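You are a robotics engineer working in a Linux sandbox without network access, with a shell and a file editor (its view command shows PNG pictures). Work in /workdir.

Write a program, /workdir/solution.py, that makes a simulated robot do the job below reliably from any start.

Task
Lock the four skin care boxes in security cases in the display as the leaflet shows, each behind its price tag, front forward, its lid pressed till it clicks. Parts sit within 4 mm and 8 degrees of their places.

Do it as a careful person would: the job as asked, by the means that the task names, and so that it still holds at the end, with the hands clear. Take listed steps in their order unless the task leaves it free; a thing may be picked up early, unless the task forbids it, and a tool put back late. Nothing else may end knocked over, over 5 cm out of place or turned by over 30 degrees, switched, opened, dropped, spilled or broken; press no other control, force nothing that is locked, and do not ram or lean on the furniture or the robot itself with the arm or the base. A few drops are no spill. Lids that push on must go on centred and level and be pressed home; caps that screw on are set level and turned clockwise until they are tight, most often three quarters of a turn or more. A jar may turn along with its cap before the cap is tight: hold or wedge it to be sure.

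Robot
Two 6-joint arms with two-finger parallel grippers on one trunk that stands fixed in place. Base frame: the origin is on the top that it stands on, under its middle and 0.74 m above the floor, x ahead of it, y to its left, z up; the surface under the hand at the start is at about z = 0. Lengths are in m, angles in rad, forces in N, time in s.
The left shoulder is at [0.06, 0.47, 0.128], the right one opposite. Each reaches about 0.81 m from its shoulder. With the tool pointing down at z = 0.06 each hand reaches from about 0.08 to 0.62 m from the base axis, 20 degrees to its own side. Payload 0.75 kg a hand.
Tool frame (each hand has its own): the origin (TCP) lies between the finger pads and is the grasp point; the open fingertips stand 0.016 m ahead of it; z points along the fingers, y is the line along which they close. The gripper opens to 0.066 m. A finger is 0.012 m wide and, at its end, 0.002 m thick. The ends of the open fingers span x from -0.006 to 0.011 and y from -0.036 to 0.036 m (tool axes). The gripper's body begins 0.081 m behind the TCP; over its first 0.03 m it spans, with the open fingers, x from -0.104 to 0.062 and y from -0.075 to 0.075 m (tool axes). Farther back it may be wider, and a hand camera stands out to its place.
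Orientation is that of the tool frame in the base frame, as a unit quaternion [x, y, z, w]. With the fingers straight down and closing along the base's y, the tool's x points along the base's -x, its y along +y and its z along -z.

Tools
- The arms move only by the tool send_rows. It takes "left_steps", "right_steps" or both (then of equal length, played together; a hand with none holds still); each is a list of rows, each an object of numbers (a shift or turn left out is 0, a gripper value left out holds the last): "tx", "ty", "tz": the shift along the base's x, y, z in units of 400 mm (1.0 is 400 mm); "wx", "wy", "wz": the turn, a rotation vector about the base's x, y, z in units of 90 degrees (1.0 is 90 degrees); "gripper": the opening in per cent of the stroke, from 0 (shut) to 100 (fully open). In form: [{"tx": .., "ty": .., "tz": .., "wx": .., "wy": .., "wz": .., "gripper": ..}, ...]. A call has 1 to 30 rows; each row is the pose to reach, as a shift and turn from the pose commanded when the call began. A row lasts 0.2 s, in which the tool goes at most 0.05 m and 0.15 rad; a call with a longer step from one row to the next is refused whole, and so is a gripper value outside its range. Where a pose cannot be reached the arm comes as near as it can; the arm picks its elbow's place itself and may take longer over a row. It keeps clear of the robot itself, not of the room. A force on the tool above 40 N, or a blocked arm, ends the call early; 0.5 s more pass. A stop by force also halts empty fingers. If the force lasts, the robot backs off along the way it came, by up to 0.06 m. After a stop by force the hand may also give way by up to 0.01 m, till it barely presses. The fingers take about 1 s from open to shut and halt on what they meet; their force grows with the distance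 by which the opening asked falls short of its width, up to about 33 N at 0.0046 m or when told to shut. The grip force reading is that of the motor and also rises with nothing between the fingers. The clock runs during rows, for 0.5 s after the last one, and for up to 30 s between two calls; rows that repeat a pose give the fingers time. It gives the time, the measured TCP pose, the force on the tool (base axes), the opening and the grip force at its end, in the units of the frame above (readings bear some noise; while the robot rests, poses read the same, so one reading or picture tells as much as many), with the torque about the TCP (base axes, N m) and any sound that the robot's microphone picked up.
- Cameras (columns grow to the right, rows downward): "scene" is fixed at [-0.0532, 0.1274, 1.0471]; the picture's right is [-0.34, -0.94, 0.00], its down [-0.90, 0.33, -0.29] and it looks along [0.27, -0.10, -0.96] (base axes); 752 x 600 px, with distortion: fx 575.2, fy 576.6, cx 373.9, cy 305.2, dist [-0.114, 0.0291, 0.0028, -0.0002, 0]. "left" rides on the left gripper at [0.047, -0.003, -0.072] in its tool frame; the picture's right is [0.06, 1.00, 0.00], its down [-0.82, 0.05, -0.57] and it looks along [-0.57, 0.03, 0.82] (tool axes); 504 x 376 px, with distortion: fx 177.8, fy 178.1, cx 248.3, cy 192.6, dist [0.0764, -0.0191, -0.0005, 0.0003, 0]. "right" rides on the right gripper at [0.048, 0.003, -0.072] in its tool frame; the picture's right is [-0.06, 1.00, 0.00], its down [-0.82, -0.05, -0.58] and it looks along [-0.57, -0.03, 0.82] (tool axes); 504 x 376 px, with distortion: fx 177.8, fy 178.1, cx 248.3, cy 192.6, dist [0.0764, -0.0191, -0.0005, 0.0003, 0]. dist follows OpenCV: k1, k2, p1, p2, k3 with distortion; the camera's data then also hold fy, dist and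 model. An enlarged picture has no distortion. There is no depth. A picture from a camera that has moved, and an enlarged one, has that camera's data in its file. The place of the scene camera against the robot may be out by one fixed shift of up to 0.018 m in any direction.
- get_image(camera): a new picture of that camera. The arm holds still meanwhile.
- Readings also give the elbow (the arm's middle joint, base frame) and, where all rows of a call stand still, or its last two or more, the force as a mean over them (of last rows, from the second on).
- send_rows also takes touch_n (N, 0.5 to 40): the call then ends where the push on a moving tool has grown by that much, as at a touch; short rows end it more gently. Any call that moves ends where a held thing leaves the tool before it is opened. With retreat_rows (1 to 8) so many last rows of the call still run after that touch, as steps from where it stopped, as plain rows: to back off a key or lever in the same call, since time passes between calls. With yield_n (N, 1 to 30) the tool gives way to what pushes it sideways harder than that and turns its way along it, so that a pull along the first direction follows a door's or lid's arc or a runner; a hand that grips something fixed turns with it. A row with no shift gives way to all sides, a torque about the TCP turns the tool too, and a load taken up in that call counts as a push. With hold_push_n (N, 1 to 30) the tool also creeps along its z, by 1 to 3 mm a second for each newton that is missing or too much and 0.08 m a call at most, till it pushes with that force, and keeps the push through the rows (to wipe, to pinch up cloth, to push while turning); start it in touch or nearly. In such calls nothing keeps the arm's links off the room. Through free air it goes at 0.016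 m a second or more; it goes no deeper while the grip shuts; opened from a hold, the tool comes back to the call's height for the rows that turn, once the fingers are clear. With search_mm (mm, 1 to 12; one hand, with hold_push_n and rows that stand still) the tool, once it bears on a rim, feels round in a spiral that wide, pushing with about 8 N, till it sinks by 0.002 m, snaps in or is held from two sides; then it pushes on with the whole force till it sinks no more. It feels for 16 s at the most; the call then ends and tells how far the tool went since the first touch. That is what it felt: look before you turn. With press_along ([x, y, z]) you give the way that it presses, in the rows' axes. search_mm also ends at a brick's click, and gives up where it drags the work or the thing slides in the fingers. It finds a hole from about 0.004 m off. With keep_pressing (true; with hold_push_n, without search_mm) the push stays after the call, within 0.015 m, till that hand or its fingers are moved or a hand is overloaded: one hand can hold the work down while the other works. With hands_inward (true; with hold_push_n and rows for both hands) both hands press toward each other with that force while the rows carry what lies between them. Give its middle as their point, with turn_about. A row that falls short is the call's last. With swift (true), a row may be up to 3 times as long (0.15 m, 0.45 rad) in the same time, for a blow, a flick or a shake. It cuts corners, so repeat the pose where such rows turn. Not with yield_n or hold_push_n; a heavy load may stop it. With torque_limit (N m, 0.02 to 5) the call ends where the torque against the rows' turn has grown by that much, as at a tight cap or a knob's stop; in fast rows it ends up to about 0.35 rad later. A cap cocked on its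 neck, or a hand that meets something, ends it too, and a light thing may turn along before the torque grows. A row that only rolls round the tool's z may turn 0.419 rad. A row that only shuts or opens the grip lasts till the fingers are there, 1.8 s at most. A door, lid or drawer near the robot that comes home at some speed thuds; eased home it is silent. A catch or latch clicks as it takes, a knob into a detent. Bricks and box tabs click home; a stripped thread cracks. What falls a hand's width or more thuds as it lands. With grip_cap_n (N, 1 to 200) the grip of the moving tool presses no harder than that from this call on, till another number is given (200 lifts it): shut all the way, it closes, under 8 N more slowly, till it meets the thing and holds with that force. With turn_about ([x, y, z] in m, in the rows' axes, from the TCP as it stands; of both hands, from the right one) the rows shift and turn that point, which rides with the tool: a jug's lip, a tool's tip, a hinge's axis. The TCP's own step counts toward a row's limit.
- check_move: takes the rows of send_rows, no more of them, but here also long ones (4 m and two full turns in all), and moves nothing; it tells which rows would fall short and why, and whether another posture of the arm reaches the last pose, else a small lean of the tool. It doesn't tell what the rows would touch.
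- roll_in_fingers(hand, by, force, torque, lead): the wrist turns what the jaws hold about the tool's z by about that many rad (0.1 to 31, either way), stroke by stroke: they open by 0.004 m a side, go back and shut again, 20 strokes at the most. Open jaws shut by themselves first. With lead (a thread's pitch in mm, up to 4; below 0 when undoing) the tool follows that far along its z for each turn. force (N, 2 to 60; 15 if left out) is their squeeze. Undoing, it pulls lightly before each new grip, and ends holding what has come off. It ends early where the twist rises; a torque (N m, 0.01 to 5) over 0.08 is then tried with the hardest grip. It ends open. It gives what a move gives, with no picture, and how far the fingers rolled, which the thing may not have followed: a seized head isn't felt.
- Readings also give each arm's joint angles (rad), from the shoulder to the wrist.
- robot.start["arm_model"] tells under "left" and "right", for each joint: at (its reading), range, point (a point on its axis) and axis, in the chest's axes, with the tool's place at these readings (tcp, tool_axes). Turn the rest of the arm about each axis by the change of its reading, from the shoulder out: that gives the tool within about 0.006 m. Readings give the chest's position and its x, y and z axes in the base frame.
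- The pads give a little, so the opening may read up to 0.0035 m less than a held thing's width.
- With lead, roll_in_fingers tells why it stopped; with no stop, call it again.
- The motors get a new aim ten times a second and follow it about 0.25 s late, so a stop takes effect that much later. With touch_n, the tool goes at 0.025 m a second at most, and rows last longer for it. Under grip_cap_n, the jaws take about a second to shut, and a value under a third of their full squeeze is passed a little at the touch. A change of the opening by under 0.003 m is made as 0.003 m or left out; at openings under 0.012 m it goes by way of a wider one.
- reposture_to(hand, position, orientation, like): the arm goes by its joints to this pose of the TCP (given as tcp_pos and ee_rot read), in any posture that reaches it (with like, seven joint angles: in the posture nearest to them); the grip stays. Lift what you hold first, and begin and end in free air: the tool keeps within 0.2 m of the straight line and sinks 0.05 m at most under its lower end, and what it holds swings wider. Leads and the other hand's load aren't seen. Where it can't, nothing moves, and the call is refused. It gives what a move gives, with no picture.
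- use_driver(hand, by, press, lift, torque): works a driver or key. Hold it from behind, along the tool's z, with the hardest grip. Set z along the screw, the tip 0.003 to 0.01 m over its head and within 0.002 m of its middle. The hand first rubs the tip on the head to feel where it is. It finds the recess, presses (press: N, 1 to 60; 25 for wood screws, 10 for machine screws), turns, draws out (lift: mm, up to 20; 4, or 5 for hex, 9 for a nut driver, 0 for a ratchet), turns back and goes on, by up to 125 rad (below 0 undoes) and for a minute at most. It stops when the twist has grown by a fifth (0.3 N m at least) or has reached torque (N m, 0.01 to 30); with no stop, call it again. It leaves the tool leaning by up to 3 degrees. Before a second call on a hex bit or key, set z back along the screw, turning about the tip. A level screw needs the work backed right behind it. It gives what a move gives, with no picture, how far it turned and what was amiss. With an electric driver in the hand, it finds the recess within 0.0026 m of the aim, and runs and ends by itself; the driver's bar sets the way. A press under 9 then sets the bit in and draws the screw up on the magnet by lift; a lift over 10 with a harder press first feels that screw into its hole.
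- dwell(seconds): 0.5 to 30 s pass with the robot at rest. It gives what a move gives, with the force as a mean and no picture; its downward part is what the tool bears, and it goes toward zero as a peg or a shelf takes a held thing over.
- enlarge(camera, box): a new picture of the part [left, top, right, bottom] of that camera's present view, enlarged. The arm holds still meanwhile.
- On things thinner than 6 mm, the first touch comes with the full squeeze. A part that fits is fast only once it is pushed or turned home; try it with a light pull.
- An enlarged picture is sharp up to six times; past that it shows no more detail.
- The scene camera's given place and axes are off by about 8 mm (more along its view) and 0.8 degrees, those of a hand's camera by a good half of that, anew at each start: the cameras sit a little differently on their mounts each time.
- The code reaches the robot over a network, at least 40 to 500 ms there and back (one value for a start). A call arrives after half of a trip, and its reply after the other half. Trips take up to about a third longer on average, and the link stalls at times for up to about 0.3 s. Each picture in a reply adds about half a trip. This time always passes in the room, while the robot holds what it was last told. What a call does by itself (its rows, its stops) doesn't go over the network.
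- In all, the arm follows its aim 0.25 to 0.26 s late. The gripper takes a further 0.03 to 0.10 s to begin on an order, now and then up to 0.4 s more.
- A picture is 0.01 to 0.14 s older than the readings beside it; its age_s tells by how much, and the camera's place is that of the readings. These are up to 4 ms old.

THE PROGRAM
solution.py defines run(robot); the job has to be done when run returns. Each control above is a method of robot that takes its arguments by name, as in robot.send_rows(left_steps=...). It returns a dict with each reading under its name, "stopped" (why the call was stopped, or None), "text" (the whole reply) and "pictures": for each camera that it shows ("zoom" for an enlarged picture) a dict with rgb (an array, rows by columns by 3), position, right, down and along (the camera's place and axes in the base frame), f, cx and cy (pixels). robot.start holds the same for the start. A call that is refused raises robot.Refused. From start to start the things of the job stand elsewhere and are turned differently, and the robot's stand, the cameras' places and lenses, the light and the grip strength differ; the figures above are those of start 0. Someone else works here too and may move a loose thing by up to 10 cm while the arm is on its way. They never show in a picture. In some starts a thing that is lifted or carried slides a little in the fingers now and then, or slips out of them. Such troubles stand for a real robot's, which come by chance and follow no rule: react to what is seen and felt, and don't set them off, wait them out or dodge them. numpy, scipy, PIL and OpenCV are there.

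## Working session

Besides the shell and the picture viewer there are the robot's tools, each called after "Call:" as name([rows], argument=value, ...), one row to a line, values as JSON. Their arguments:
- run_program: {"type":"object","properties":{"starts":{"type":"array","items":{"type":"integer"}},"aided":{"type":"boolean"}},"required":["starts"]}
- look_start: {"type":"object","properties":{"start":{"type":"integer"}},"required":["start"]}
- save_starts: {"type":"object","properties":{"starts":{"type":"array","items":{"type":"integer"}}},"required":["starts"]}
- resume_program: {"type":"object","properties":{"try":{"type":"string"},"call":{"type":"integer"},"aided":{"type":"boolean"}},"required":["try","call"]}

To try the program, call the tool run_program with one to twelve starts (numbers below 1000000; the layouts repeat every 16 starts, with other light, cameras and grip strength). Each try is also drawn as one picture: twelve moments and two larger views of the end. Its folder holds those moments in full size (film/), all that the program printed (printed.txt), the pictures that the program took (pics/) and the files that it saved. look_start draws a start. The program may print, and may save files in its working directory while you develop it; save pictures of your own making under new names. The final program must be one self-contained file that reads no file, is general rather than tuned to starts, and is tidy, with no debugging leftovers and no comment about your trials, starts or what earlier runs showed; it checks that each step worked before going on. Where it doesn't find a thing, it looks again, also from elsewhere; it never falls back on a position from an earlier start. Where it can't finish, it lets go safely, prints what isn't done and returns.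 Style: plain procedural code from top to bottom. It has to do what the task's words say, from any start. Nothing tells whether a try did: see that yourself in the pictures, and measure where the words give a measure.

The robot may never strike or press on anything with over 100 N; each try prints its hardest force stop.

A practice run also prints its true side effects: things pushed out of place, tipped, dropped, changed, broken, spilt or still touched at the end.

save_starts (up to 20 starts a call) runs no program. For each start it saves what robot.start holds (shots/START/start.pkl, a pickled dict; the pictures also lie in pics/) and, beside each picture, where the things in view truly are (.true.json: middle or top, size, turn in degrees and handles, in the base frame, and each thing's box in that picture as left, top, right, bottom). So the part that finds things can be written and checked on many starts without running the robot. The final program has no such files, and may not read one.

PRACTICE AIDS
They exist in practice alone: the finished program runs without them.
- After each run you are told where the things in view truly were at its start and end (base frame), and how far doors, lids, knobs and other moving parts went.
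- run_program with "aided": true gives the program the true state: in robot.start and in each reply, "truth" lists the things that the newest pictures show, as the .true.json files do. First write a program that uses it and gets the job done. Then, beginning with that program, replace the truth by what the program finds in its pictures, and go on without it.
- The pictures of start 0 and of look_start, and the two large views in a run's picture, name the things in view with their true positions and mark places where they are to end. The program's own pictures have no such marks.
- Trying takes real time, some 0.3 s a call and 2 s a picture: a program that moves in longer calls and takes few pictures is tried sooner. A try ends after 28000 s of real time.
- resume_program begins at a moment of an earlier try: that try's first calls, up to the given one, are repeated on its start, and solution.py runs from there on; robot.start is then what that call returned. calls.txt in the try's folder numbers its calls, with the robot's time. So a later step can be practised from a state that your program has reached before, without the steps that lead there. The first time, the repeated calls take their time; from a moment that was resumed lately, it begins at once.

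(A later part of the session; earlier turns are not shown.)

```bash
cd /workdir && wc -l src/*.py dev/harness.py && cat build.sh && cat src/00_head.py src/10_models.py
```

```text
   83 src/00_head.py
  111 src/10_models.py
  237 src/20_vision.py
  192 src/25_search.py
   52 src/30_arm.py
   84 src/35_motion.py
  176 src/40_eyes.py
  217 src/50_plan.py
  153 src/60_act.py
   33 src/90_main.py
   74 dev/harness.py
 1412 total
#!/bin/sh
cd /workdir
if [ "$1" = final ]; then cat src/*.py > solution.py; else cat src/*.py dev/harness.py $2 > solution.py; fi
python -m py_compile solution.py && wc -l solution.py
"""Lock four skin care boxes in security cases in a display.

Order of work, as on the leaflet: cases into the pockets, boxes into the cases, lids pressed on.
Places come from fitting edge models of the parts to the pictures.  The scene camera finds
the parts; the hand camera then measures the hand, the held part and its place before every grip
and every insertion.
"""
import itertools

import cv2
import numpy as np
from scipy.spatial.transform import Rotation

MM = 0.001
DEG = np.pi / 180
HANDS = ("left", "right")
UP = np.array([0.0, 0.0, 1.0])
STROKE = 0.066
SHOULDER = {"left": np.array([0.06, 0.47, 0.128]), "right": np.array([0.06, -0.47, 0.128])}


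class Trouble(Exception):
    """A step did not work."""


# ---------------------------------------------------------------- poses

def rot_x(a):
    c, s = np.cos(a), np.sin(a)
    return np.array([[1.0, 0, 0], [0, c, -s], [0, s, c]])


def rot_y(a):
    c, s = np.cos(a), np.sin(a)
    return np.array([[c, 0, s], [0, 1.0, 0], [-s, 0, c]])


def rot_z(a):
    c, s = np.cos(a), np.sin(a)
    return np.array([[c, -s, 0], [s, c, 0], [0, 0, 1.0]])


def pose(p=(0, 0, 0), R=np.eye(3)):
    T = np.eye(4)
    T[:3, :3] = R
    T[:3, 3] = p
    return T


def inverse(T):
    return pose(-T[:3, :3].T @ T[:3, 3], T[:3, :3].T)


def place(T, points):
    return np.asarray(points) @ T[:3, :3].T + T[:3, 3]


def shifted(T, by):
    return pose(T[:3, 3] + by, T[:3, :3])


def nudged(T, d):
    """T shifted by d[:3] and turned about its own origin by the rotation vector d[3:]."""
    return pose(T[:3, 3] + d[:3], cv2.Rodrigues(np.array(d[3:], float))[0] @ T[:3, :3])


def offset(A, B):
    """The nudge that takes B to A."""
    return np.r_[A[:3, 3] - B[:3, 3], Rotation.from_matrix(A[:3, :3] @ B[:3, :3].T).as_rotvec()]


def spread(shift_mm, turn_deg):
    """Covariance of a nudge from its standard deviations."""
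    return np.diag(np.r_[np.ones(3) * shift_mm * MM, np.ones(3) * turn_deg * DEG] ** 2)


def norm(v):
    return np.linalg.norm(v, axis=-1)


def unit(v):
    return v / (norm(v)[..., None] + 1e-12)


# ---------------------------------------------------------------- shapes of the things
# A thing's frame lies in the middle of its bounding box, z up, its front towards -y.

SIZE = {name: np.array(size) * MM for name, size in {
    "tall case": (42, 42, 86), "wide case": (64, 48, 50),
    "tall lid": (48, 48, 34), "wide lid": (70, 54, 34),
    "serum": (34, 34, 98), "night cream": (56, 40, 62),
    "day cream": (56, 40, 62), "sun fluid": (34, 34, 98),
    "display": (305, 80.2, 26), "leaflet": (420.5, 300.7, 3)}.items()}
BOXES = ("serum", "night cream", "day cream", "sun fluid")
CASE_FLOOR, LID_KNOB, POCKET_FLOOR = 3 * MM, 3 * MM, 8 * MM
# The display's pockets from the robot's left to its right: place along the display, size, box.
POCKETS = ((-117.4 * MM, "tall", "serum"), (-44.15 * MM, "wide", "night cream"),
           (44.15 * MM, "wide", "day cream"), (117.4 * MM, "tall", "sun fluid"))
# A finger's outline as its hand's camera sees it, in tool axes, with y counted from its pad.
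FINGER = np.array([(-25.2, 6.5, -50.1), (-2.2, 0.4, 16.9), (8.5, 0.1, 15.1), (19.2, 22.5, -36.7)]) * MM

# Weights on red, green and blue under which a material stands out from what lies round it.
LIGHT = np.array([0.33, 0.34, 0.33])
CLEAR = np.array([-0.9, 0.0, 1.5])
RIM = np.array([-0.35, 0.2, 1.0])
GREEN = np.array([-0.3, 1.0, -0.7])
TINT = {"serum": np.array([-0.1, -0.9, 0.8]), "night cream": np.array([0.5, -0.9, -0.1]),
        "day cream": np.array([-1.0, 0.3, 0.4]), "sun fluid": np.array([0.8, -0.3, -0.8])}


def edge(a, b, inward, normal, other, outline, crease=(0, 0, 0), width=0.0):
    """An edge of the face with this normal; other is the normal of the face beyond it.

    outline and crease weigh the colours where that other face is turned away and where it is seen.
    With a width, it is a thin line and not a step.
    """
    return np.r_[a, b, inward, normal, other, outline, crease, width]


def block_edges(middle, size, colour):
    edges = []
    for i, j in itertools.permutations(range(3), 2):
        ei, ej, ek = np.eye(3)[[i, j, 3 - i - j]]
        for si, sj in itertools.product((-1, 1), repeat=2):
            m = middle + (si * ei + sj * ej) * size / 2
            edges.append(edge(m - ek * size / 2, m + ek * size / 2, -sj * ej, si * ei, sj * ej, colour, LIGHT))
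    return edges


def outline_edges(corners, colour, normal=UP, width=0.0):
    middle = np.mean(corners, axis=0)
    return [edge(a, b, unit(middle - (a + b) / 2), normal, -normal, colour, width=width)
            for a, b in zip(corners, np.roll(corners, 1, axis=0))]


def rectangle(x, y, z, half_x, half_y):
    return np.array([[x + i * half_x, y + j * half_y, z] for i, j in ((-1, -1), (1, -1), (1, 1), (-1, 1))])


def circle(x, y, z, radius, n):
    a = np.arange(n) * 2 * np.pi / n
    radius = radius / np.cos(np.pi / n)
    return np.c_[x + radius * np.cos(a), y + radius * np.sin(a), np.full(n, z)]


def finger_outline(side, opening):
    return (FINGER + [0, opening / 2, 0]) * [1, side, 1]


def shape_from(edges, blocks):
    """A shape: samples every few millimetres along its edges, and its opaque blocks (middle, size)."""
    edges = np.array(edges)
    count = np.maximum(1, (norm(edges[:, 3:6] - edges[:, :3]) - 2 * MM) // (4 * MM)).astype(int)
    number = np.repeat(np.arange(len(edges)), count)
    e = edges[number]
    share = np.concatenate([(np.arange(n) + 1.0) / (n + 1) for n in count])[:, None]
    return dict(point=e[:, :3] + share * (e[:, 3:6] - e[:, :3]), along=unit(e[:, 3:6] - e[:, :3]),
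                inward=e[:, 6:9], normal=e[:, 9:12], other=e[:, 12:15], outline=e[:, 15:18],
                crease=e[:, 18:21], width=e[:, 21], number=number, blocks=blocks)


def build_shape(kind):
    size = SIZE[kind]
    top = size[2] / 2
    if kind in BOXES:
        blocks = [(np.zeros(3), size)]
        edges = block_edges(*blocks[0], TINT[kind])
    elif kind.endswith("lid"):
        blocks = [(-UP * LID_KNOB / 2, size - UP * LID_KNOB)]
        edges = block_edges(*blocks[0], -LIGHT) + outline_edges(circle(0, 0, top, 11 * MM, 20), LIGHT)
    elif kind.endswith("case"):
        blocks = [(UP * (CASE_FLOOR / 2 - top), np.r_[size[:2], CASE_FLOOR])]
        edges = block_edges(*blocks[0], CLEAR)
        edges += outline_edges(rectangle(0, 0, top, *(size[:2] / 2 - 0.2 * MM)), RIM, width=1.3 * MM)
    elif kind == "leaflet":
        blocks = [(np.zeros(3), size)]
        edges = outline_edges(rectangle(0, 0, top, *size[:2] / 2), LIGHT)
    else:
        rail = np.array([size[0], 3.75 * MM, 27.3 * MM])
        blocks = [(np.zeros(3), size), (np.array([0, -size[1] - rail[1], rail[2] - size[2]]) / 2, rail)]
        edges = block_edges(*blocks[0], -LIGHT) + block_edges(*blocks[1], GREEN)
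        for x, form, _ in POCKETS:
            edges += outline_edges(rectangle(x, 0, top, *(SIZE[form + " case"][:2] / 2 + 4.25 * MM)), -LIGHT)
        tab = np.array([14, 49.6, 2]) * MM
        for side in (-1, 1):
            edges += block_edges(np.array([side * (size[0] + tab[0]), 0, tab[2] - size[2]]) / 2, tab, -LIGHT)
    return shape_from(edges, blocks)


SHAPE = {kind: build_shape(kind) for kind in SIZE}
SHAPE["fingers"] = shape_from([e for side in (-1, 1) for e in outline_edges(finger_outline(side, STROKE), -LIGHT, -UP)[1:]], [])
# The front and inner edges of the two plates on which the arms stand, in the base frame.
SHAPE["plates"] = shape_from([e for side in (-1, 1) for e in outline_edges(
    (circle(0, 0, 5 * MM, 102.3 * MM, 8) @ rot_z(112.5 * DEG) + SHOULDER["left"] * [1, 1, 0]) * [1, side, 1], -LIGHT)[1:5]], [])
```

```bash
cd /workdir && cat src/20_vision.py src/25_search.py
```

```text
# ---------------------------------------------------------------- fitting shapes to pictures

def prepare(raw):
    """A picture without distortion, with its camera's given pose."""
    rgb = raw["rgb"].astype(np.float32)
    h, w = rgb.shape[:2]
    free = np.ones((h, w), np.uint8)
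    if "dist" in raw:
        given = np.array([[raw["f"], 0, raw["cx"]], [0, raw["fy"], raw["cy"]], [0, 0, 1]])
        plain = np.array([[raw["f"], 0, raw["cx"]], [0, raw["f"], raw["cy"]], [0, 0, 1]])
        u, v = cv2.initUndistortRectifyMap(given, np.array(raw["dist"], float), None, plain, (w, h), cv2.CV_32FC1)
        rgb = cv2.remap(rgb, u, v, cv2.INTER_CUBIC, borderMode=cv2.BORDER_REPLICATE)
        free = ((u >= 0) & (u <= w - 1) & (v >= 0) & (v <= h - 1)).astype(np.uint8)
    free = cv2.erode(free, np.ones((5, 5), np.uint8), borderValue=0)
    axes = Rotation.from_matrix(np.c_[raw["right"], raw["down"], raw["along"]]).as_matrix()
    return dict(rgb=cv2.GaussianBlur(rgb, (0, 0), 0.6), free=free, f=raw["f"], barrel=raw.get("dist", [0, 0])[:2],
                centre=np.array([raw["cx"], raw["cy"]]), given=pose(raw["position"], axes))


def project(picture, camera, points):
    """Pixels and depths of points."""
    local = (np.asarray(points) - camera[:3, 3]) @ camera[:3, :3]
    depth = np.maximum(local[..., 2], 1e-3)
    return picture["centre"] + picture["f"] * local[..., :2] / depth[..., None], depth


def pixels_at(image, uv):
    flat = uv.reshape(len(uv), -1, 2).astype(np.float32)
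    values = cv2.remap(image, flat, None, cv2.INTER_LINEAR, borderMode=cv2.BORDER_REPLICATE)
    return values.reshape(uv.shape[:-1] + image.shape[2:])


def in_view(picture, uv):
    h, w = picture["free"].shape
    at = np.clip(np.rint(uv), 0, [w - 1, h - 1]).astype(int)
    return picture["free"][at[..., 1], at[..., 0]] > 0


def solid_blocks(things):
    return [(thing["pose"] @ pose(middle), size) for thing in things for middle, size in SHAPE[thing["kind"]]["blocks"]]


def hidden(eye, points, blocks, margin=-0.3 * MM):
    """Which points have one of the blocks between them and the eye."""
    result = np.zeros(len(points), bool)
    for T, size in blocks:
        start = (eye - T[:3, 3]) @ T[:3, :3]
        way = (points - eye) @ T[:3, :3] + 1e-12
        a, b = (-size / 2 - margin - start) / way, (size / 2 + margin - start) / way
        enter, leave = np.minimum(a, b).max(axis=1), np.maximum(a, b).min(axis=1)
        result |= (enter < leave) & (leave > 0) & (enter < 1)
    return result


def visible_edges(picture, camera, thing, others=()):
    """The edge samples of a thing that the picture should show."""
    shape, T, eye = SHAPE[thing["kind"]], thing["pose"], camera[:3, 3]
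    sight = unit(place(inverse(T), eye) - shape["point"])
    facing, beyond = (shape["normal"] * sight).sum(1), (shape["other"] * sight).sum(1)
    higher = (shape["normal"] - shape["other"]) @ T[2, :3] > 0.7
    keep = np.flatnonzero((facing > 0) & ((beyond <= 0) | (higher & (beyond > 0.1))))
    points = place(T, shape["point"][keep])
    uv, depth = project(picture, camera, points)
    good = in_view(picture, uv) & (depth > 0.02)
    if good.any():
        good[good] = ~(hidden(eye, points[good], solid_blocks([thing]))
                       | hidden(eye, points[good], solid_blocks(o for o in others if o is not thing), 0.5 * MM))
    keep, points, uv, depth = keep[good], points[good], uv[good], depth[good]
    run = project(picture, camera, points + MM * shape["along"][keep] @ T[:3, :3].T)[0] - uv
    across = unit(run)[:, ::-1] * [-1, 1]
    inward = project(picture, camera, points + MM * shape["inward"][keep] @ T[:3, :3].T)[0] - uv
    reach = (across * inward).sum(1)
    return dict(index=keep, uv=uv, depth=depth, run=run, across=across * np.where(reach < 0, -1, 1)[:, None],
                colour=np.where(beyond[keep, None] <= 0, shape["outline"][keep], shape["crease"][keep]),
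                width=shape["width"][keep] / MM * np.abs(reach), line=shape["width"][keep] > 0,
                sure=beyond[keep] <= 0, number=shape["number"][keep], weight=np.clip(norm(run) * 4 / 5, 0, 1))


def edge_response(picture, edges, reach):
    """How well each sample's edge shows at whole pixels from -reach to reach across it."""
    gap = np.where(edges["line"], np.clip(np.rint(edges["width"] / 2 + 1.3), 2, 6), 1).astype(int)
    pad = int(gap.max())
    steps = np.arange(-reach - pad, reach + pad + 1)
    run = unit(edges["run"]) * np.clip(norm(edges["run"]) * 0.8, 0.8, 3)[:, None]
    uv = (edges["uv"][:, None, None] + steps[:, None, None] * edges["across"][:, None, None]
          + np.arange(-2, 3)[:, None] * run[:, None, None])
    profile = np.einsum("nstc,nc->ns", pixels_at(picture["rgb"], uv), edges["colour"]) / 5
    at = np.arange(pad, pad + 2 * reach + 1)
    inner = np.take_along_axis(profile, at + gap[:, None], axis=1)
    outer = np.take_along_axis(profile, at - gap[:, None], axis=1)
    ridge = 1.5 * (profile[:, at] - 0.65 * np.maximum(inner, outer) - 0.35 * np.minimum(inner, outer))
    response = np.where(edges["line"][:, None], ridge, inner - outer)
    return response * in_view(picture, uv[:, at, 2])


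def edge_points(picture, edges, reach):
    """For each sample, the best edge within reach: its distance in pixels and how far to trust it."""
    response = edge_response(picture, edges, reach + 1)
    before, middle, after = response[:, :-2], response[:, 1:-1], response[:, 2:]
    steps = np.arange(-reach, reach + 1)
    merit = np.sqrt(np.maximum(middle, 0)) * np.exp(-0.7 * (steps / reach) ** 2)
    merit *= (middle >= before) & (middle > after) & (before != 0) & (after != 0)
    best = merit.argmax(axis=1)
    rows = np.arange(len(best))
    a, b, c = before[rows, best], middle[rows, best], after[rows, best]
    distance = steps[best] + np.clip(0.5 * (a - c) / np.minimum(a - 2 * b + c, -1e-6), -0.5, 0.5)
    return distance, np.clip((b - 2.0) / 6.0, 0, 1) * (merit[rows, best] > 0)


def pixel_gradient(picture, camera, points, across):
    """Change of each point's pixel across its edge per metre that the point moves."""
    local = (points - camera[:3, 3]) @ camera[:3, :3]
    slope = np.c_[across, -(across * local[:, :2]).sum(1) / local[:, 2]] * (picture["f"] / local[:, 2:])
    return slope @ camera[:3, :3].T


def fit(pictures, camera, things, reaches=(8, 5, 3, 2, 2), others=()):
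    """Refine a camera and things on pictures of that camera.

    Each is a dict with a pose and its covariance; an optional "prior" is the pose that the covariance
    belongs to.  A thing marked "held" rides with the camera.  Refined copies come back, the things
    with "support", the share of their expected edges that was found, and "seen", the amount of them.
    """
    bodies = [dict(body) for body in [camera] + list(things)]
    priors = [body.pop("prior", body["pose"]) for body in bodies]
    trusts = [np.linalg.inv(body["cov"]) for body in bodies]
    first = bodies[0]["pose"]
    size = 6 * len(bodies)
    for reach in reaches:
        found = []
        for k, thing in enumerate(bodies[1:], 1):
            for picture in pictures:
                edges = visible_edges(picture, bodies[0]["pose"], thing, bodies[1:] + list(others))
                if len(edges["uv"]) >= 4:
                    distance, trust = edge_points(picture, edges, reach)
                    share = np.bincount(edges["number"], edges["weight"])[edges["number"]]
                    noise = 0.3 ** 2 + (0.15 * MM * picture["f"] / edges["depth"]) ** 2
                    found.append(dict(edges, k=k, picture=picture, trust=trust, noise=noise,
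                                      goal=edges["uv"] + distance[:, None] * edges["across"],
                                      worth=edges["weight"] / np.maximum(1, share / 3) / noise))
        for narrow in (1.0, 0.7, 0.5):
            H, g = np.zeros((size, size)), np.zeros(size)
            eye = bodies[0]["pose"]
            carried = eye @ inverse(first)
            for k, body in enumerate(bodies):
                block = slice(6 * k, 6 * k + 6)
                H[block, block] += trusts[k]
                g[block] += trusts[k] @ offset(carried @ priors[k] if body.get("held") else priors[k], body["pose"])
            for m in found:
                thing = bodies[m["k"]]
                points = place(thing["pose"], SHAPE[thing["kind"]]["point"][m["index"]])
                m["miss"] = ((m["goal"] - project(m["picture"], eye, points)[0]) * m["across"]).sum(1)
                slope = pixel_gradient(m["picture"], eye, points, m["across"])
                J = np.c_[-slope, -np.cross(points - eye[:3, 3], slope), slope, np.cross(points - thing["pose"][:3, 3], slope)]
                if thing.get("held"):
                    J[:, :6] = 0
                scale = np.maximum(0.5 * reach * narrow, 1.5 * np.sqrt(m["noise"]))
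                w = m["worth"] * m["trust"] / (1 + (m["miss"] / scale) ** 2) ** 2
                at = np.r_[0:6, 6 * m["k"]:6 * m["k"] + 6]
                H[np.ix_(at, at)] += (J.T * w) @ J
                g[at] += (J.T * w) @ m["miss"]
            step = np.linalg.solve(H, g).reshape(-1, 6)
            for body, d in zip(bodies, step):
                body["pose"] = nudged(body["pose"], d)
            for thing in bodies[1:]:
                if thing.get("held"):
                    thing["pose"] = bodies[0]["pose"] @ inverse(eye) @ thing["pose"]
    cov = np.linalg.inv(H)
    for k, body in enumerate(bodies):
        own = [m for m in found if m["k"] == k]
        body["cov"] = cov[6 * k:6 * k + 6, 6 * k:6 * k + 6]
        body["seen"] = sum(m["weight"] @ m["sure"] for m in own)
        matched = sum((m["weight"] * m["trust"]) @ (m["sure"] & (m["miss"] ** 2 < 9 * m["noise"])) for m in own)
        body["support"] = matched / max(body["seen"], 1e-6)
    return bodies[0], bodies[1:]


def best_shifts(picture, edge_sets, radius, step, count=3):
    """The shifts in pixels under which the edges match the picture best, with their scores from 0 to 1."""
    edges = {key: np.concatenate([e[key] for e in edge_sets]) for key in edge_sets[0]}
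    if edges["weight"].sum() < 3:
        return []
    marks = np.linspace(0, edges["weight"].sum(), int(min(edges["weight"].sum() * 1.5, 260)) + 2)[1:-1]
    edges = {key: value[np.searchsorted(np.cumsum(edges["weight"]), marks)] for key, value in edges.items()}
    if ("soft", step) not in picture:
        picture["soft", step] = cv2.GaussianBlur(picture["rgb"], (0, 0), 0.55 * step)
    ticks = np.arange(-int(radius / step), int(radius / step) + 1) * step
    shifts = np.stack(np.meshgrid(ticks, ticks), axis=-1)
    uv = (edges["uv"][:, None] + shifts.reshape(-1, 2)).astype(np.float32)
    gap = np.where(edges["line"], np.maximum(edges["width"] / 2 + 1.3, 1.3 * step), max(1, 0.7 * step))
    side = (gap[:, None] * edges["across"])[:, None].astype(np.float32)
    inner, middle, outer = [(pixels_at(picture["soft", step], uv + s * side) @ edges["colour"][:, :, None].astype(np.float32))[..., 0]
                            for s in (1, 0, -1)]
    response = np.where(edges["line"][:, None], 2 * (middle - 0.65 * np.maximum(inner, outer) - 0.35 * np.minimum(inner, outer)), inner - outer)
    score = np.where(in_view(picture, uv), np.tanh(np.maximum(response, -5) / 10), 0.1).mean(axis=0).reshape(len(ticks), -1)
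    score = (score * (1 - 0.15 * (norm(shifts) / radius) ** 2)).astype(np.float32)
    peaks = np.argwhere(score >= cv2.dilate(score, np.ones((5, 5), np.uint8)))
    peaks = sorted(peaks, key=lambda at: -score[at[0], at[1]])[:count]
    return [(shifts[i, j], float(score[i, j])) for i, j in peaks]


def swung(picture, camera, uv, shift):
    """The camera turned so that what it shows at uv moves by shift."""
    before, after = [unit(np.r_[at - picture["centre"], picture["f"]]) for at in (uv, uv + shift)]
    return nudged(camera, np.r_[0, 0, 0, camera[:3, :3] @ np.cross(after, before)])



def align(picture, camera, things, others, blur):
    """Fit a camera whose aim may be out by so many pixels; the best fit comes back."""
    eye = camera["pose"]
    guesses = [(0, eye)]
    if blur > 4:
        step = max(2, round(blur / 12))
        roll = 2 * np.sqrt(eye[:3, 2] @ camera["cov"][3:, 3:] @ eye[:3, 2])
        guesses = []
        for turn in np.arange(-int(roll / 0.04), int(roll / 0.04) + 1) * 0.04:
            rolled = eye @ pose(R=rot_z(turn))
            edges = [visible_edges(picture, rolled, thing, others) for thing in things if not thing.get("held")]
            for shift, score in best_shifts(picture, edges, blur, step) if edges else []:
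                middle = np.concatenate([e["uv"] for e in edges]).mean(axis=0)
                guesses.append((score, swung(picture, rolled, middle, shift)))
        guesses = sorted(guesses, key=lambda guess: -guess[0])[:4] or [(0, eye)]
    fits = []
    for _, guess in guesses:
        start = [dict(thing, pose=guess @ inverse(eye) @ thing["pose"]) if thing.get("held") else thing for thing in things]
        fits.append(fit([picture], dict(camera, pose=guess, prior=eye), start, (8, 6, 4, 3, 2, 2) if blur > 4 else (5, 3, 2, 2), others))
        if match(fits[-1][1]) > 0.75:
            break
    return max(fits, key=lambda result: match(result[1]))


def match(things):
    """The share of the expected edges of these fitted things that was found, if they are enough to go by."""
    seen = np.array([min(thing["seen"], 60) * (not thing.get("held")) for thing in things])
    return seen @ [thing["support"] for thing in things] / max(seen.sum(), 14)


# ---------------------------------------------------------------- searching a picture for things

COUNT = {"leaflet": 1, "display": 1, "serum": 1, "night cream": 1, "day cream": 1, "sun fluid": 1,
         "tall lid": 2, "wide lid": 2, "tall case": 2, "wide case": 2}
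# A material's hue, how far it may stray, and its least and greatest lightness, all against the table's colour.
MATERIAL = {"leaflet": ((0.90, 0.97, 1.13), 0.1, 0.95, 3.0), "display": ((0.87, 0.95, 1.18), 0.25, 0.05, 0.75),
            "serum": ((0.80, 0.70, 1.50), 0.25, 0.15, 1.6), "night cream": ((1.77, 0.54, 0.69), 0.33, 0.15, 1.6),
            "day cream": ((0.40, 1.16, 1.45), 0.33, 0.15, 1.6), "sun fluid": ((1.60, 0.94, 0.46), 0.33, 0.15, 1.6),
            "lid": ((0.87, 0.95, 1.18), 0.25, 0.05, 0.75), "knob": ((0.82, 0.95, 1.23), 0.13, 0.7, 1.6),
            "case": ((0.85, 0.96, 1.19), 0.13, 0.65, 1.3), "rail": ((0.95, 1.3, 0.75), 0.25, 0.2, 1.8)}
CELL = 4 * MM
TABLE = np.stack(np.meshgrid(np.arange(-0.08, 0.84, CELL), np.arange(-0.62, 0.62, CELL), [0.0], indexing="ij"), axis=-1)[:, :, 0]
# The robot's own feet on the table: middle and radius.
FEET = (((0.0, 0.0), 0.05), ((0.06, 0.47), 0.1), ((0.06, -0.47), 0.1))


def material_of(kind):
    return kind if kind in MATERIAL else kind.split()[1]


def resting(shift_mm, turn_deg):
    """Covariance of a thing that rests on something level."""
    return spread(np.array([shift_mm, shift_mm, 0.15]), np.array([0.05, 0.05, turn_deg]))


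def table_colour(picture, camera):
    uv, depth = project(picture, camera, TABLE[25:150:2, 25:-25:2])
    colours = pixels_at(picture["rgb"], uv)[in_view(picture, uv) & (depth > 0.02)]
    warmth = (colours[:, 0] - colours[:, 2]) / (colours.sum(axis=1) + 1)
    plain = (warmth > 0.04) & (warmth < 0.2) & (colours[:, 1] > colours[:, 2])
    return np.median(colours[plain], axis=0) if plain.sum() > 20 else np.array([130.0, 118.0, 96.0])


def likeness(picture, camera, material, points):
    """How much the picture shows this material at these points, from 0 to 1."""
    if "table" not in picture:
        picture["table"] = table_colour(picture, camera)
    hue, stray, dim, bright = MATERIAL[material]
    uv, depth = project(picture, camera, points)
    colour = np.maximum(pixels_at(picture["rgb"], uv), 1) / picture["table"]
    light = colour.mean(axis=-1)
    alike = np.exp(-(norm(colour / light[..., None] - hue) / stray) ** 4)
    return alike * np.clip(np.minimum(light - dim, bright - light) / 0.1 + 0.5, 0, 1) * in_view(picture, uv) * (depth > 0.02)


def blurred(grid, width):
    return cv2.GaussianBlur(grid, (0, 0), width / CELL, borderType=cv2.BORDER_CONSTANT)


def seeds(picture, camera, kind, known, fallen):
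    """Places where a patch of this kind's material shows.  An upright lid is told by its knob, the display by its rail."""
    material, width = material_of(kind), np.sqrt(SIZE[kind][:2].prod())
    height = solid_blocks([dict(kind=kind, pose=stances(kind, False)[0])])[0][0][2, 3]
    points = TABLE + UP * (SIZE[kind][2] if material in ("lid", "display") else height)
    alike = likeness(picture, camera, material, points)
    lit = alike > 0.05
    alike[lit] *= ~hidden(camera[:3, 3], points[lit] + 0.02 * (points[lit] - camera[:3, 3]), solid_blocks(known), 3 * MM)
    for middle, radius in FEET:
        alike[norm(TABLE[..., :2] - middle) < radius] = 0
    merits = [blurred(alike, 0.3 * width) - 0.7 * blurred(alike, 0.9 * width)]
    if material == "lid":
        hole = cv2.morphologyEx(alike, cv2.MORPH_CLOSE, np.ones((8, 8), np.uint8), borderValue=0) - alike
        merits = [blurred(hole * likeness(picture, camera, "knob", points), 8 * MM)] + merits * fallen
    if material == "display":
        merits = [100 * blurred(likeness(picture, camera, "rail", points), 0.5 * width) * blurred(alike, 0.3 * width)]
    places, span = [], 2 * int(0.4 * width / CELL) + 1
    for merit in merits:
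        peaks = np.argwhere((merit >= cv2.dilate(merit, np.ones((span, span), np.uint8))) & (merit > 0.1))
        for i, j in sorted(peaks, key=lambda at: -merit[at[0], at[1]])[:4 if kind in MATERIAL else 12]:
            places.append(sighted(picture, camera, project(picture, camera, points[i, j])[0], height))
    return places


def stances(kind, fallen):
    """The ways in which a thing can rest on the table."""
    size = SIZE[kind]
    if kind == "leaflet":
        return [pose(UP * 0.135, rot_z(a * DEG) @ rot_x(60 * DEG)) for a in range(-130, -49, 5)]
    if kind == "display":
        return [pose(UP * size[2] / 2, rot_z(a * DEG)) for a in range(-130, -49, 5)]
    square = size[0] == size[1]
    ways = [(np.eye(3), size[2], 90 if square else 180)]
    if fallen:
        round_about = 180 if kind in BOXES else 360
        ways += [(rot_x(90 * DEG), size[1], round_about)] + [(rot_y(90 * DEG), size[0], round_about)] * (not square)
        ways += [(rot_x(180 * DEG), size[2], ways[0][2])] * (kind not in BOXES)
    return [pose(UP * height / 2, rot_z(a * DEG) @ R) for R, height, turn in ways for a in range(0, turn, 15)]


def filled(picture, camera, thing, known):
    """How much of a thing's opaque body shows its material."""
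    T, size = solid_blocks([thing])[0]
    points = place(T, np.array(list(itertools.product((-0.35, 0, 0.35), repeat=3))) * size)
    points = points[in_view(picture, project(picture, camera, points)[0]) & ~hidden(camera[:3, 3], points, solid_blocks(known))]
    return likeness(picture, camera, material_of(thing["kind"]), points[None]).mean() if len(points) else 0.0


def best_near(picture, camera, kind, seed, known, fallen):
    """The pose near a seed in which a thing of this kind fits the picture best."""
    eye = camera["pose"]
    uv, depth = project(picture, eye, seed)
    radius = (12 * MM + 0.2 * SIZE[kind].max()) * picture["f"] / depth
    guesses = []
    for T in stances(kind, fallen):
        body = solid_blocks([dict(kind=kind, pose=T)])[0][0][:3, 3]
        edges = visible_edges(picture, eye, dict(kind=kind, pose=shifted(T, sighted(picture, eye, uv, body[2]) - body)), known)
        for shift, score in best_shifts(picture, [edges], radius, max(1, round(radius / 11)), 1):
            guesses.append((score, shifted(T, sighted(picture, eye, uv + shift, body[2]) - body)))
    fits = []
    first = int(np.clip(0.3 * radius, 3, 9))
    for _, T in sorted(guesses, key=lambda guess: -guess[0])[:4 if fallen else 2]:
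        refined, (thing,) = fit([picture], camera, [dict(kind=kind, pose=T, cov=resting(30, 20))], (first, first // 2 + 1, 2, 2), known)
        merit = thing["support"] * min(1, 0.4 + filled(picture, refined["pose"], thing, known)) * min(1, thing["seen"] / 8)
        middle = sighted(picture, eye, project(picture, refined["pose"], thing["pose"][:3, 3])[0], T[2, 3])
        fits.append(dict(thing, merit=merit, pose=pose(middle, thing["pose"][:3, :3]), cov=resting(10, 5)))
    return max(fits, key=lambda thing: thing["merit"], default=None)


def sighted(picture, camera, uv, height):
    """The point at this height that a pixel shows."""
    ray = camera[:3, :3] @ np.r_[uv - picture["centre"], picture["f"]]
    return camera[:3, 3] + ray * (height - camera[2, 3]) / min(ray[2], -1e-3)


def overlap(a, b):
    """Whether two loose things would stand in each other."""
    return norm(a["pose"][:2, 3] - b["pose"][:2, 3]) < 0.45 * (SIZE[a["kind"]].min() + SIZE[b["kind"]].min())


def search(picture, camera, wanted, known, fallen=False):
    """Look all over a picture for the wanted kinds (one entry a thing); those that are found come back."""
    wanted, found = list(wanted), []
    for material in MATERIAL:
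        kinds = [kind for kind in COUNT if kind in wanted and material_of(kind) == material]
        others = list(known) + found
        places = seeds(picture, camera["pose"], kinds[0], others, fallen) if kinds else []
        options = [best_near(picture, camera, kind, seed, others, fallen) for seed in places for kind in kinds]
        for thing in sorted(filter(None, options), key=lambda thing: -thing["merit"]):
            if thing["merit"] > 0.5 and thing["kind"] in wanted and not any(overlap(thing, o) for o in list(known) + found):
                wanted.remove(thing["kind"])
                found.append(thing)
    return found





# ---------------------------------------------------------------- reading a box's front

# Bands of light print on a face: from and to in shares of its height, counted from the top, and strength.
PRINT_BACK = ((0.11, 0.56, 0.25), (0.63, 0.91, 1.0))
PRINT_FRONT = {"serum": ((0.31, 0.43, 0.4), (0.55, 0.62, 1.0), (0.75, 0.81, 0.3)),
               "sun fluid": ((0.31, 0.43, 0.3), (0.49, 0.67, 1.0), (0.75, 0.81, 0.25)),
               "night cream": ((0.28, 0.41, 0.6), (0.45, 0.72, 1.0), (0.75, 0.8, 0.3)),
               "day cream": ((0.28, 0.41, 0.7), (0.45, 0.72, 0.9), (0.75, 0.8, 0.3))}
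INK = {"serum": (0.3, 0.7, 0), "night cream": (0, 0.6, 0.4), "day cream": (0.9, 0.1, 0), "sun fluid": (0, 0.3, 0.7)}


def symmetries(kind, tumbled=False):
    """The turns that map a thing's outline on itself."""
    turns = [rot_z(a * DEG) for a in range(0, 360, 90 if SIZE[kind][0] == SIZE[kind][1] else 180)]
    return [pose(R=R) for R in turns + [R @ rot_x(np.pi) for R in turns] * tumbled]


def print_match(picture, camera, kind, T, bands, known):
    """How well the face of a box towards its -y shows these bands of print; 0 where it isn't seen well."""
    share = np.linspace(0.06, 0.95, 60)
    across, down = np.meshgrid(np.linspace(-0.33, 0.33, 15), share)
    points = place(T, np.stack([across, np.full_like(down, -0.5), 0.5 - down], axis=-1) * SIZE[kind])
    uv = project(picture, camera, points)[0]
    slant = -T[:3, 1] @ unit(camera[:3, 3] - points[30, 7])
    clear = in_view(picture, uv).ravel() & ~hidden(camera[:3, 3], points.reshape(-1, 3), solid_blocks(known), MM)
    if slant < 0.13 or clear.mean() < 0.97 or norm(uv[0, 7] - uv[-1, 7]) < 18:
        return 0.0
    pattern = sum(level * ((share > a) & (share < b)) for a, b, level in bands)
    profiles = np.c_[(pixels_at(picture["rgb"], uv) @ INK[kind]).mean(axis=1), np.convolve(pattern, np.hanning(6), "same")]
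    trend = np.vander(share, 2)
    seen, wanted = (profiles - trend @ np.linalg.lstsq(trend, profiles, rcond=None)[0]).T
    return seen @ unit(wanted) / np.sqrt(seen @ seen + 1.2 ** 2 * len(seen))


def read_front(picture, camera, thing, known):
    """Turn a box's frame so that its printed front lies towards -y, if the picture tells."""
    kind, others = thing["kind"], [other for other in known if other is not thing]
    poses = [thing["pose"] @ S for S in symmetries(kind, thing.get("tumbled", False))]
    scores = np.array([print_match(picture, camera, kind, T, PRINT_FRONT[kind], others)
                       + print_match(picture, camera, kind, T @ pose(R=rot_z(np.pi)), PRINT_BACK, others) for T in poses])
    second, best = np.sort(scores)[-2:]
    if best > 0.62 and best - second > 0.25:
        thing.update(pose=poses[scores.argmax()], read=True)
```

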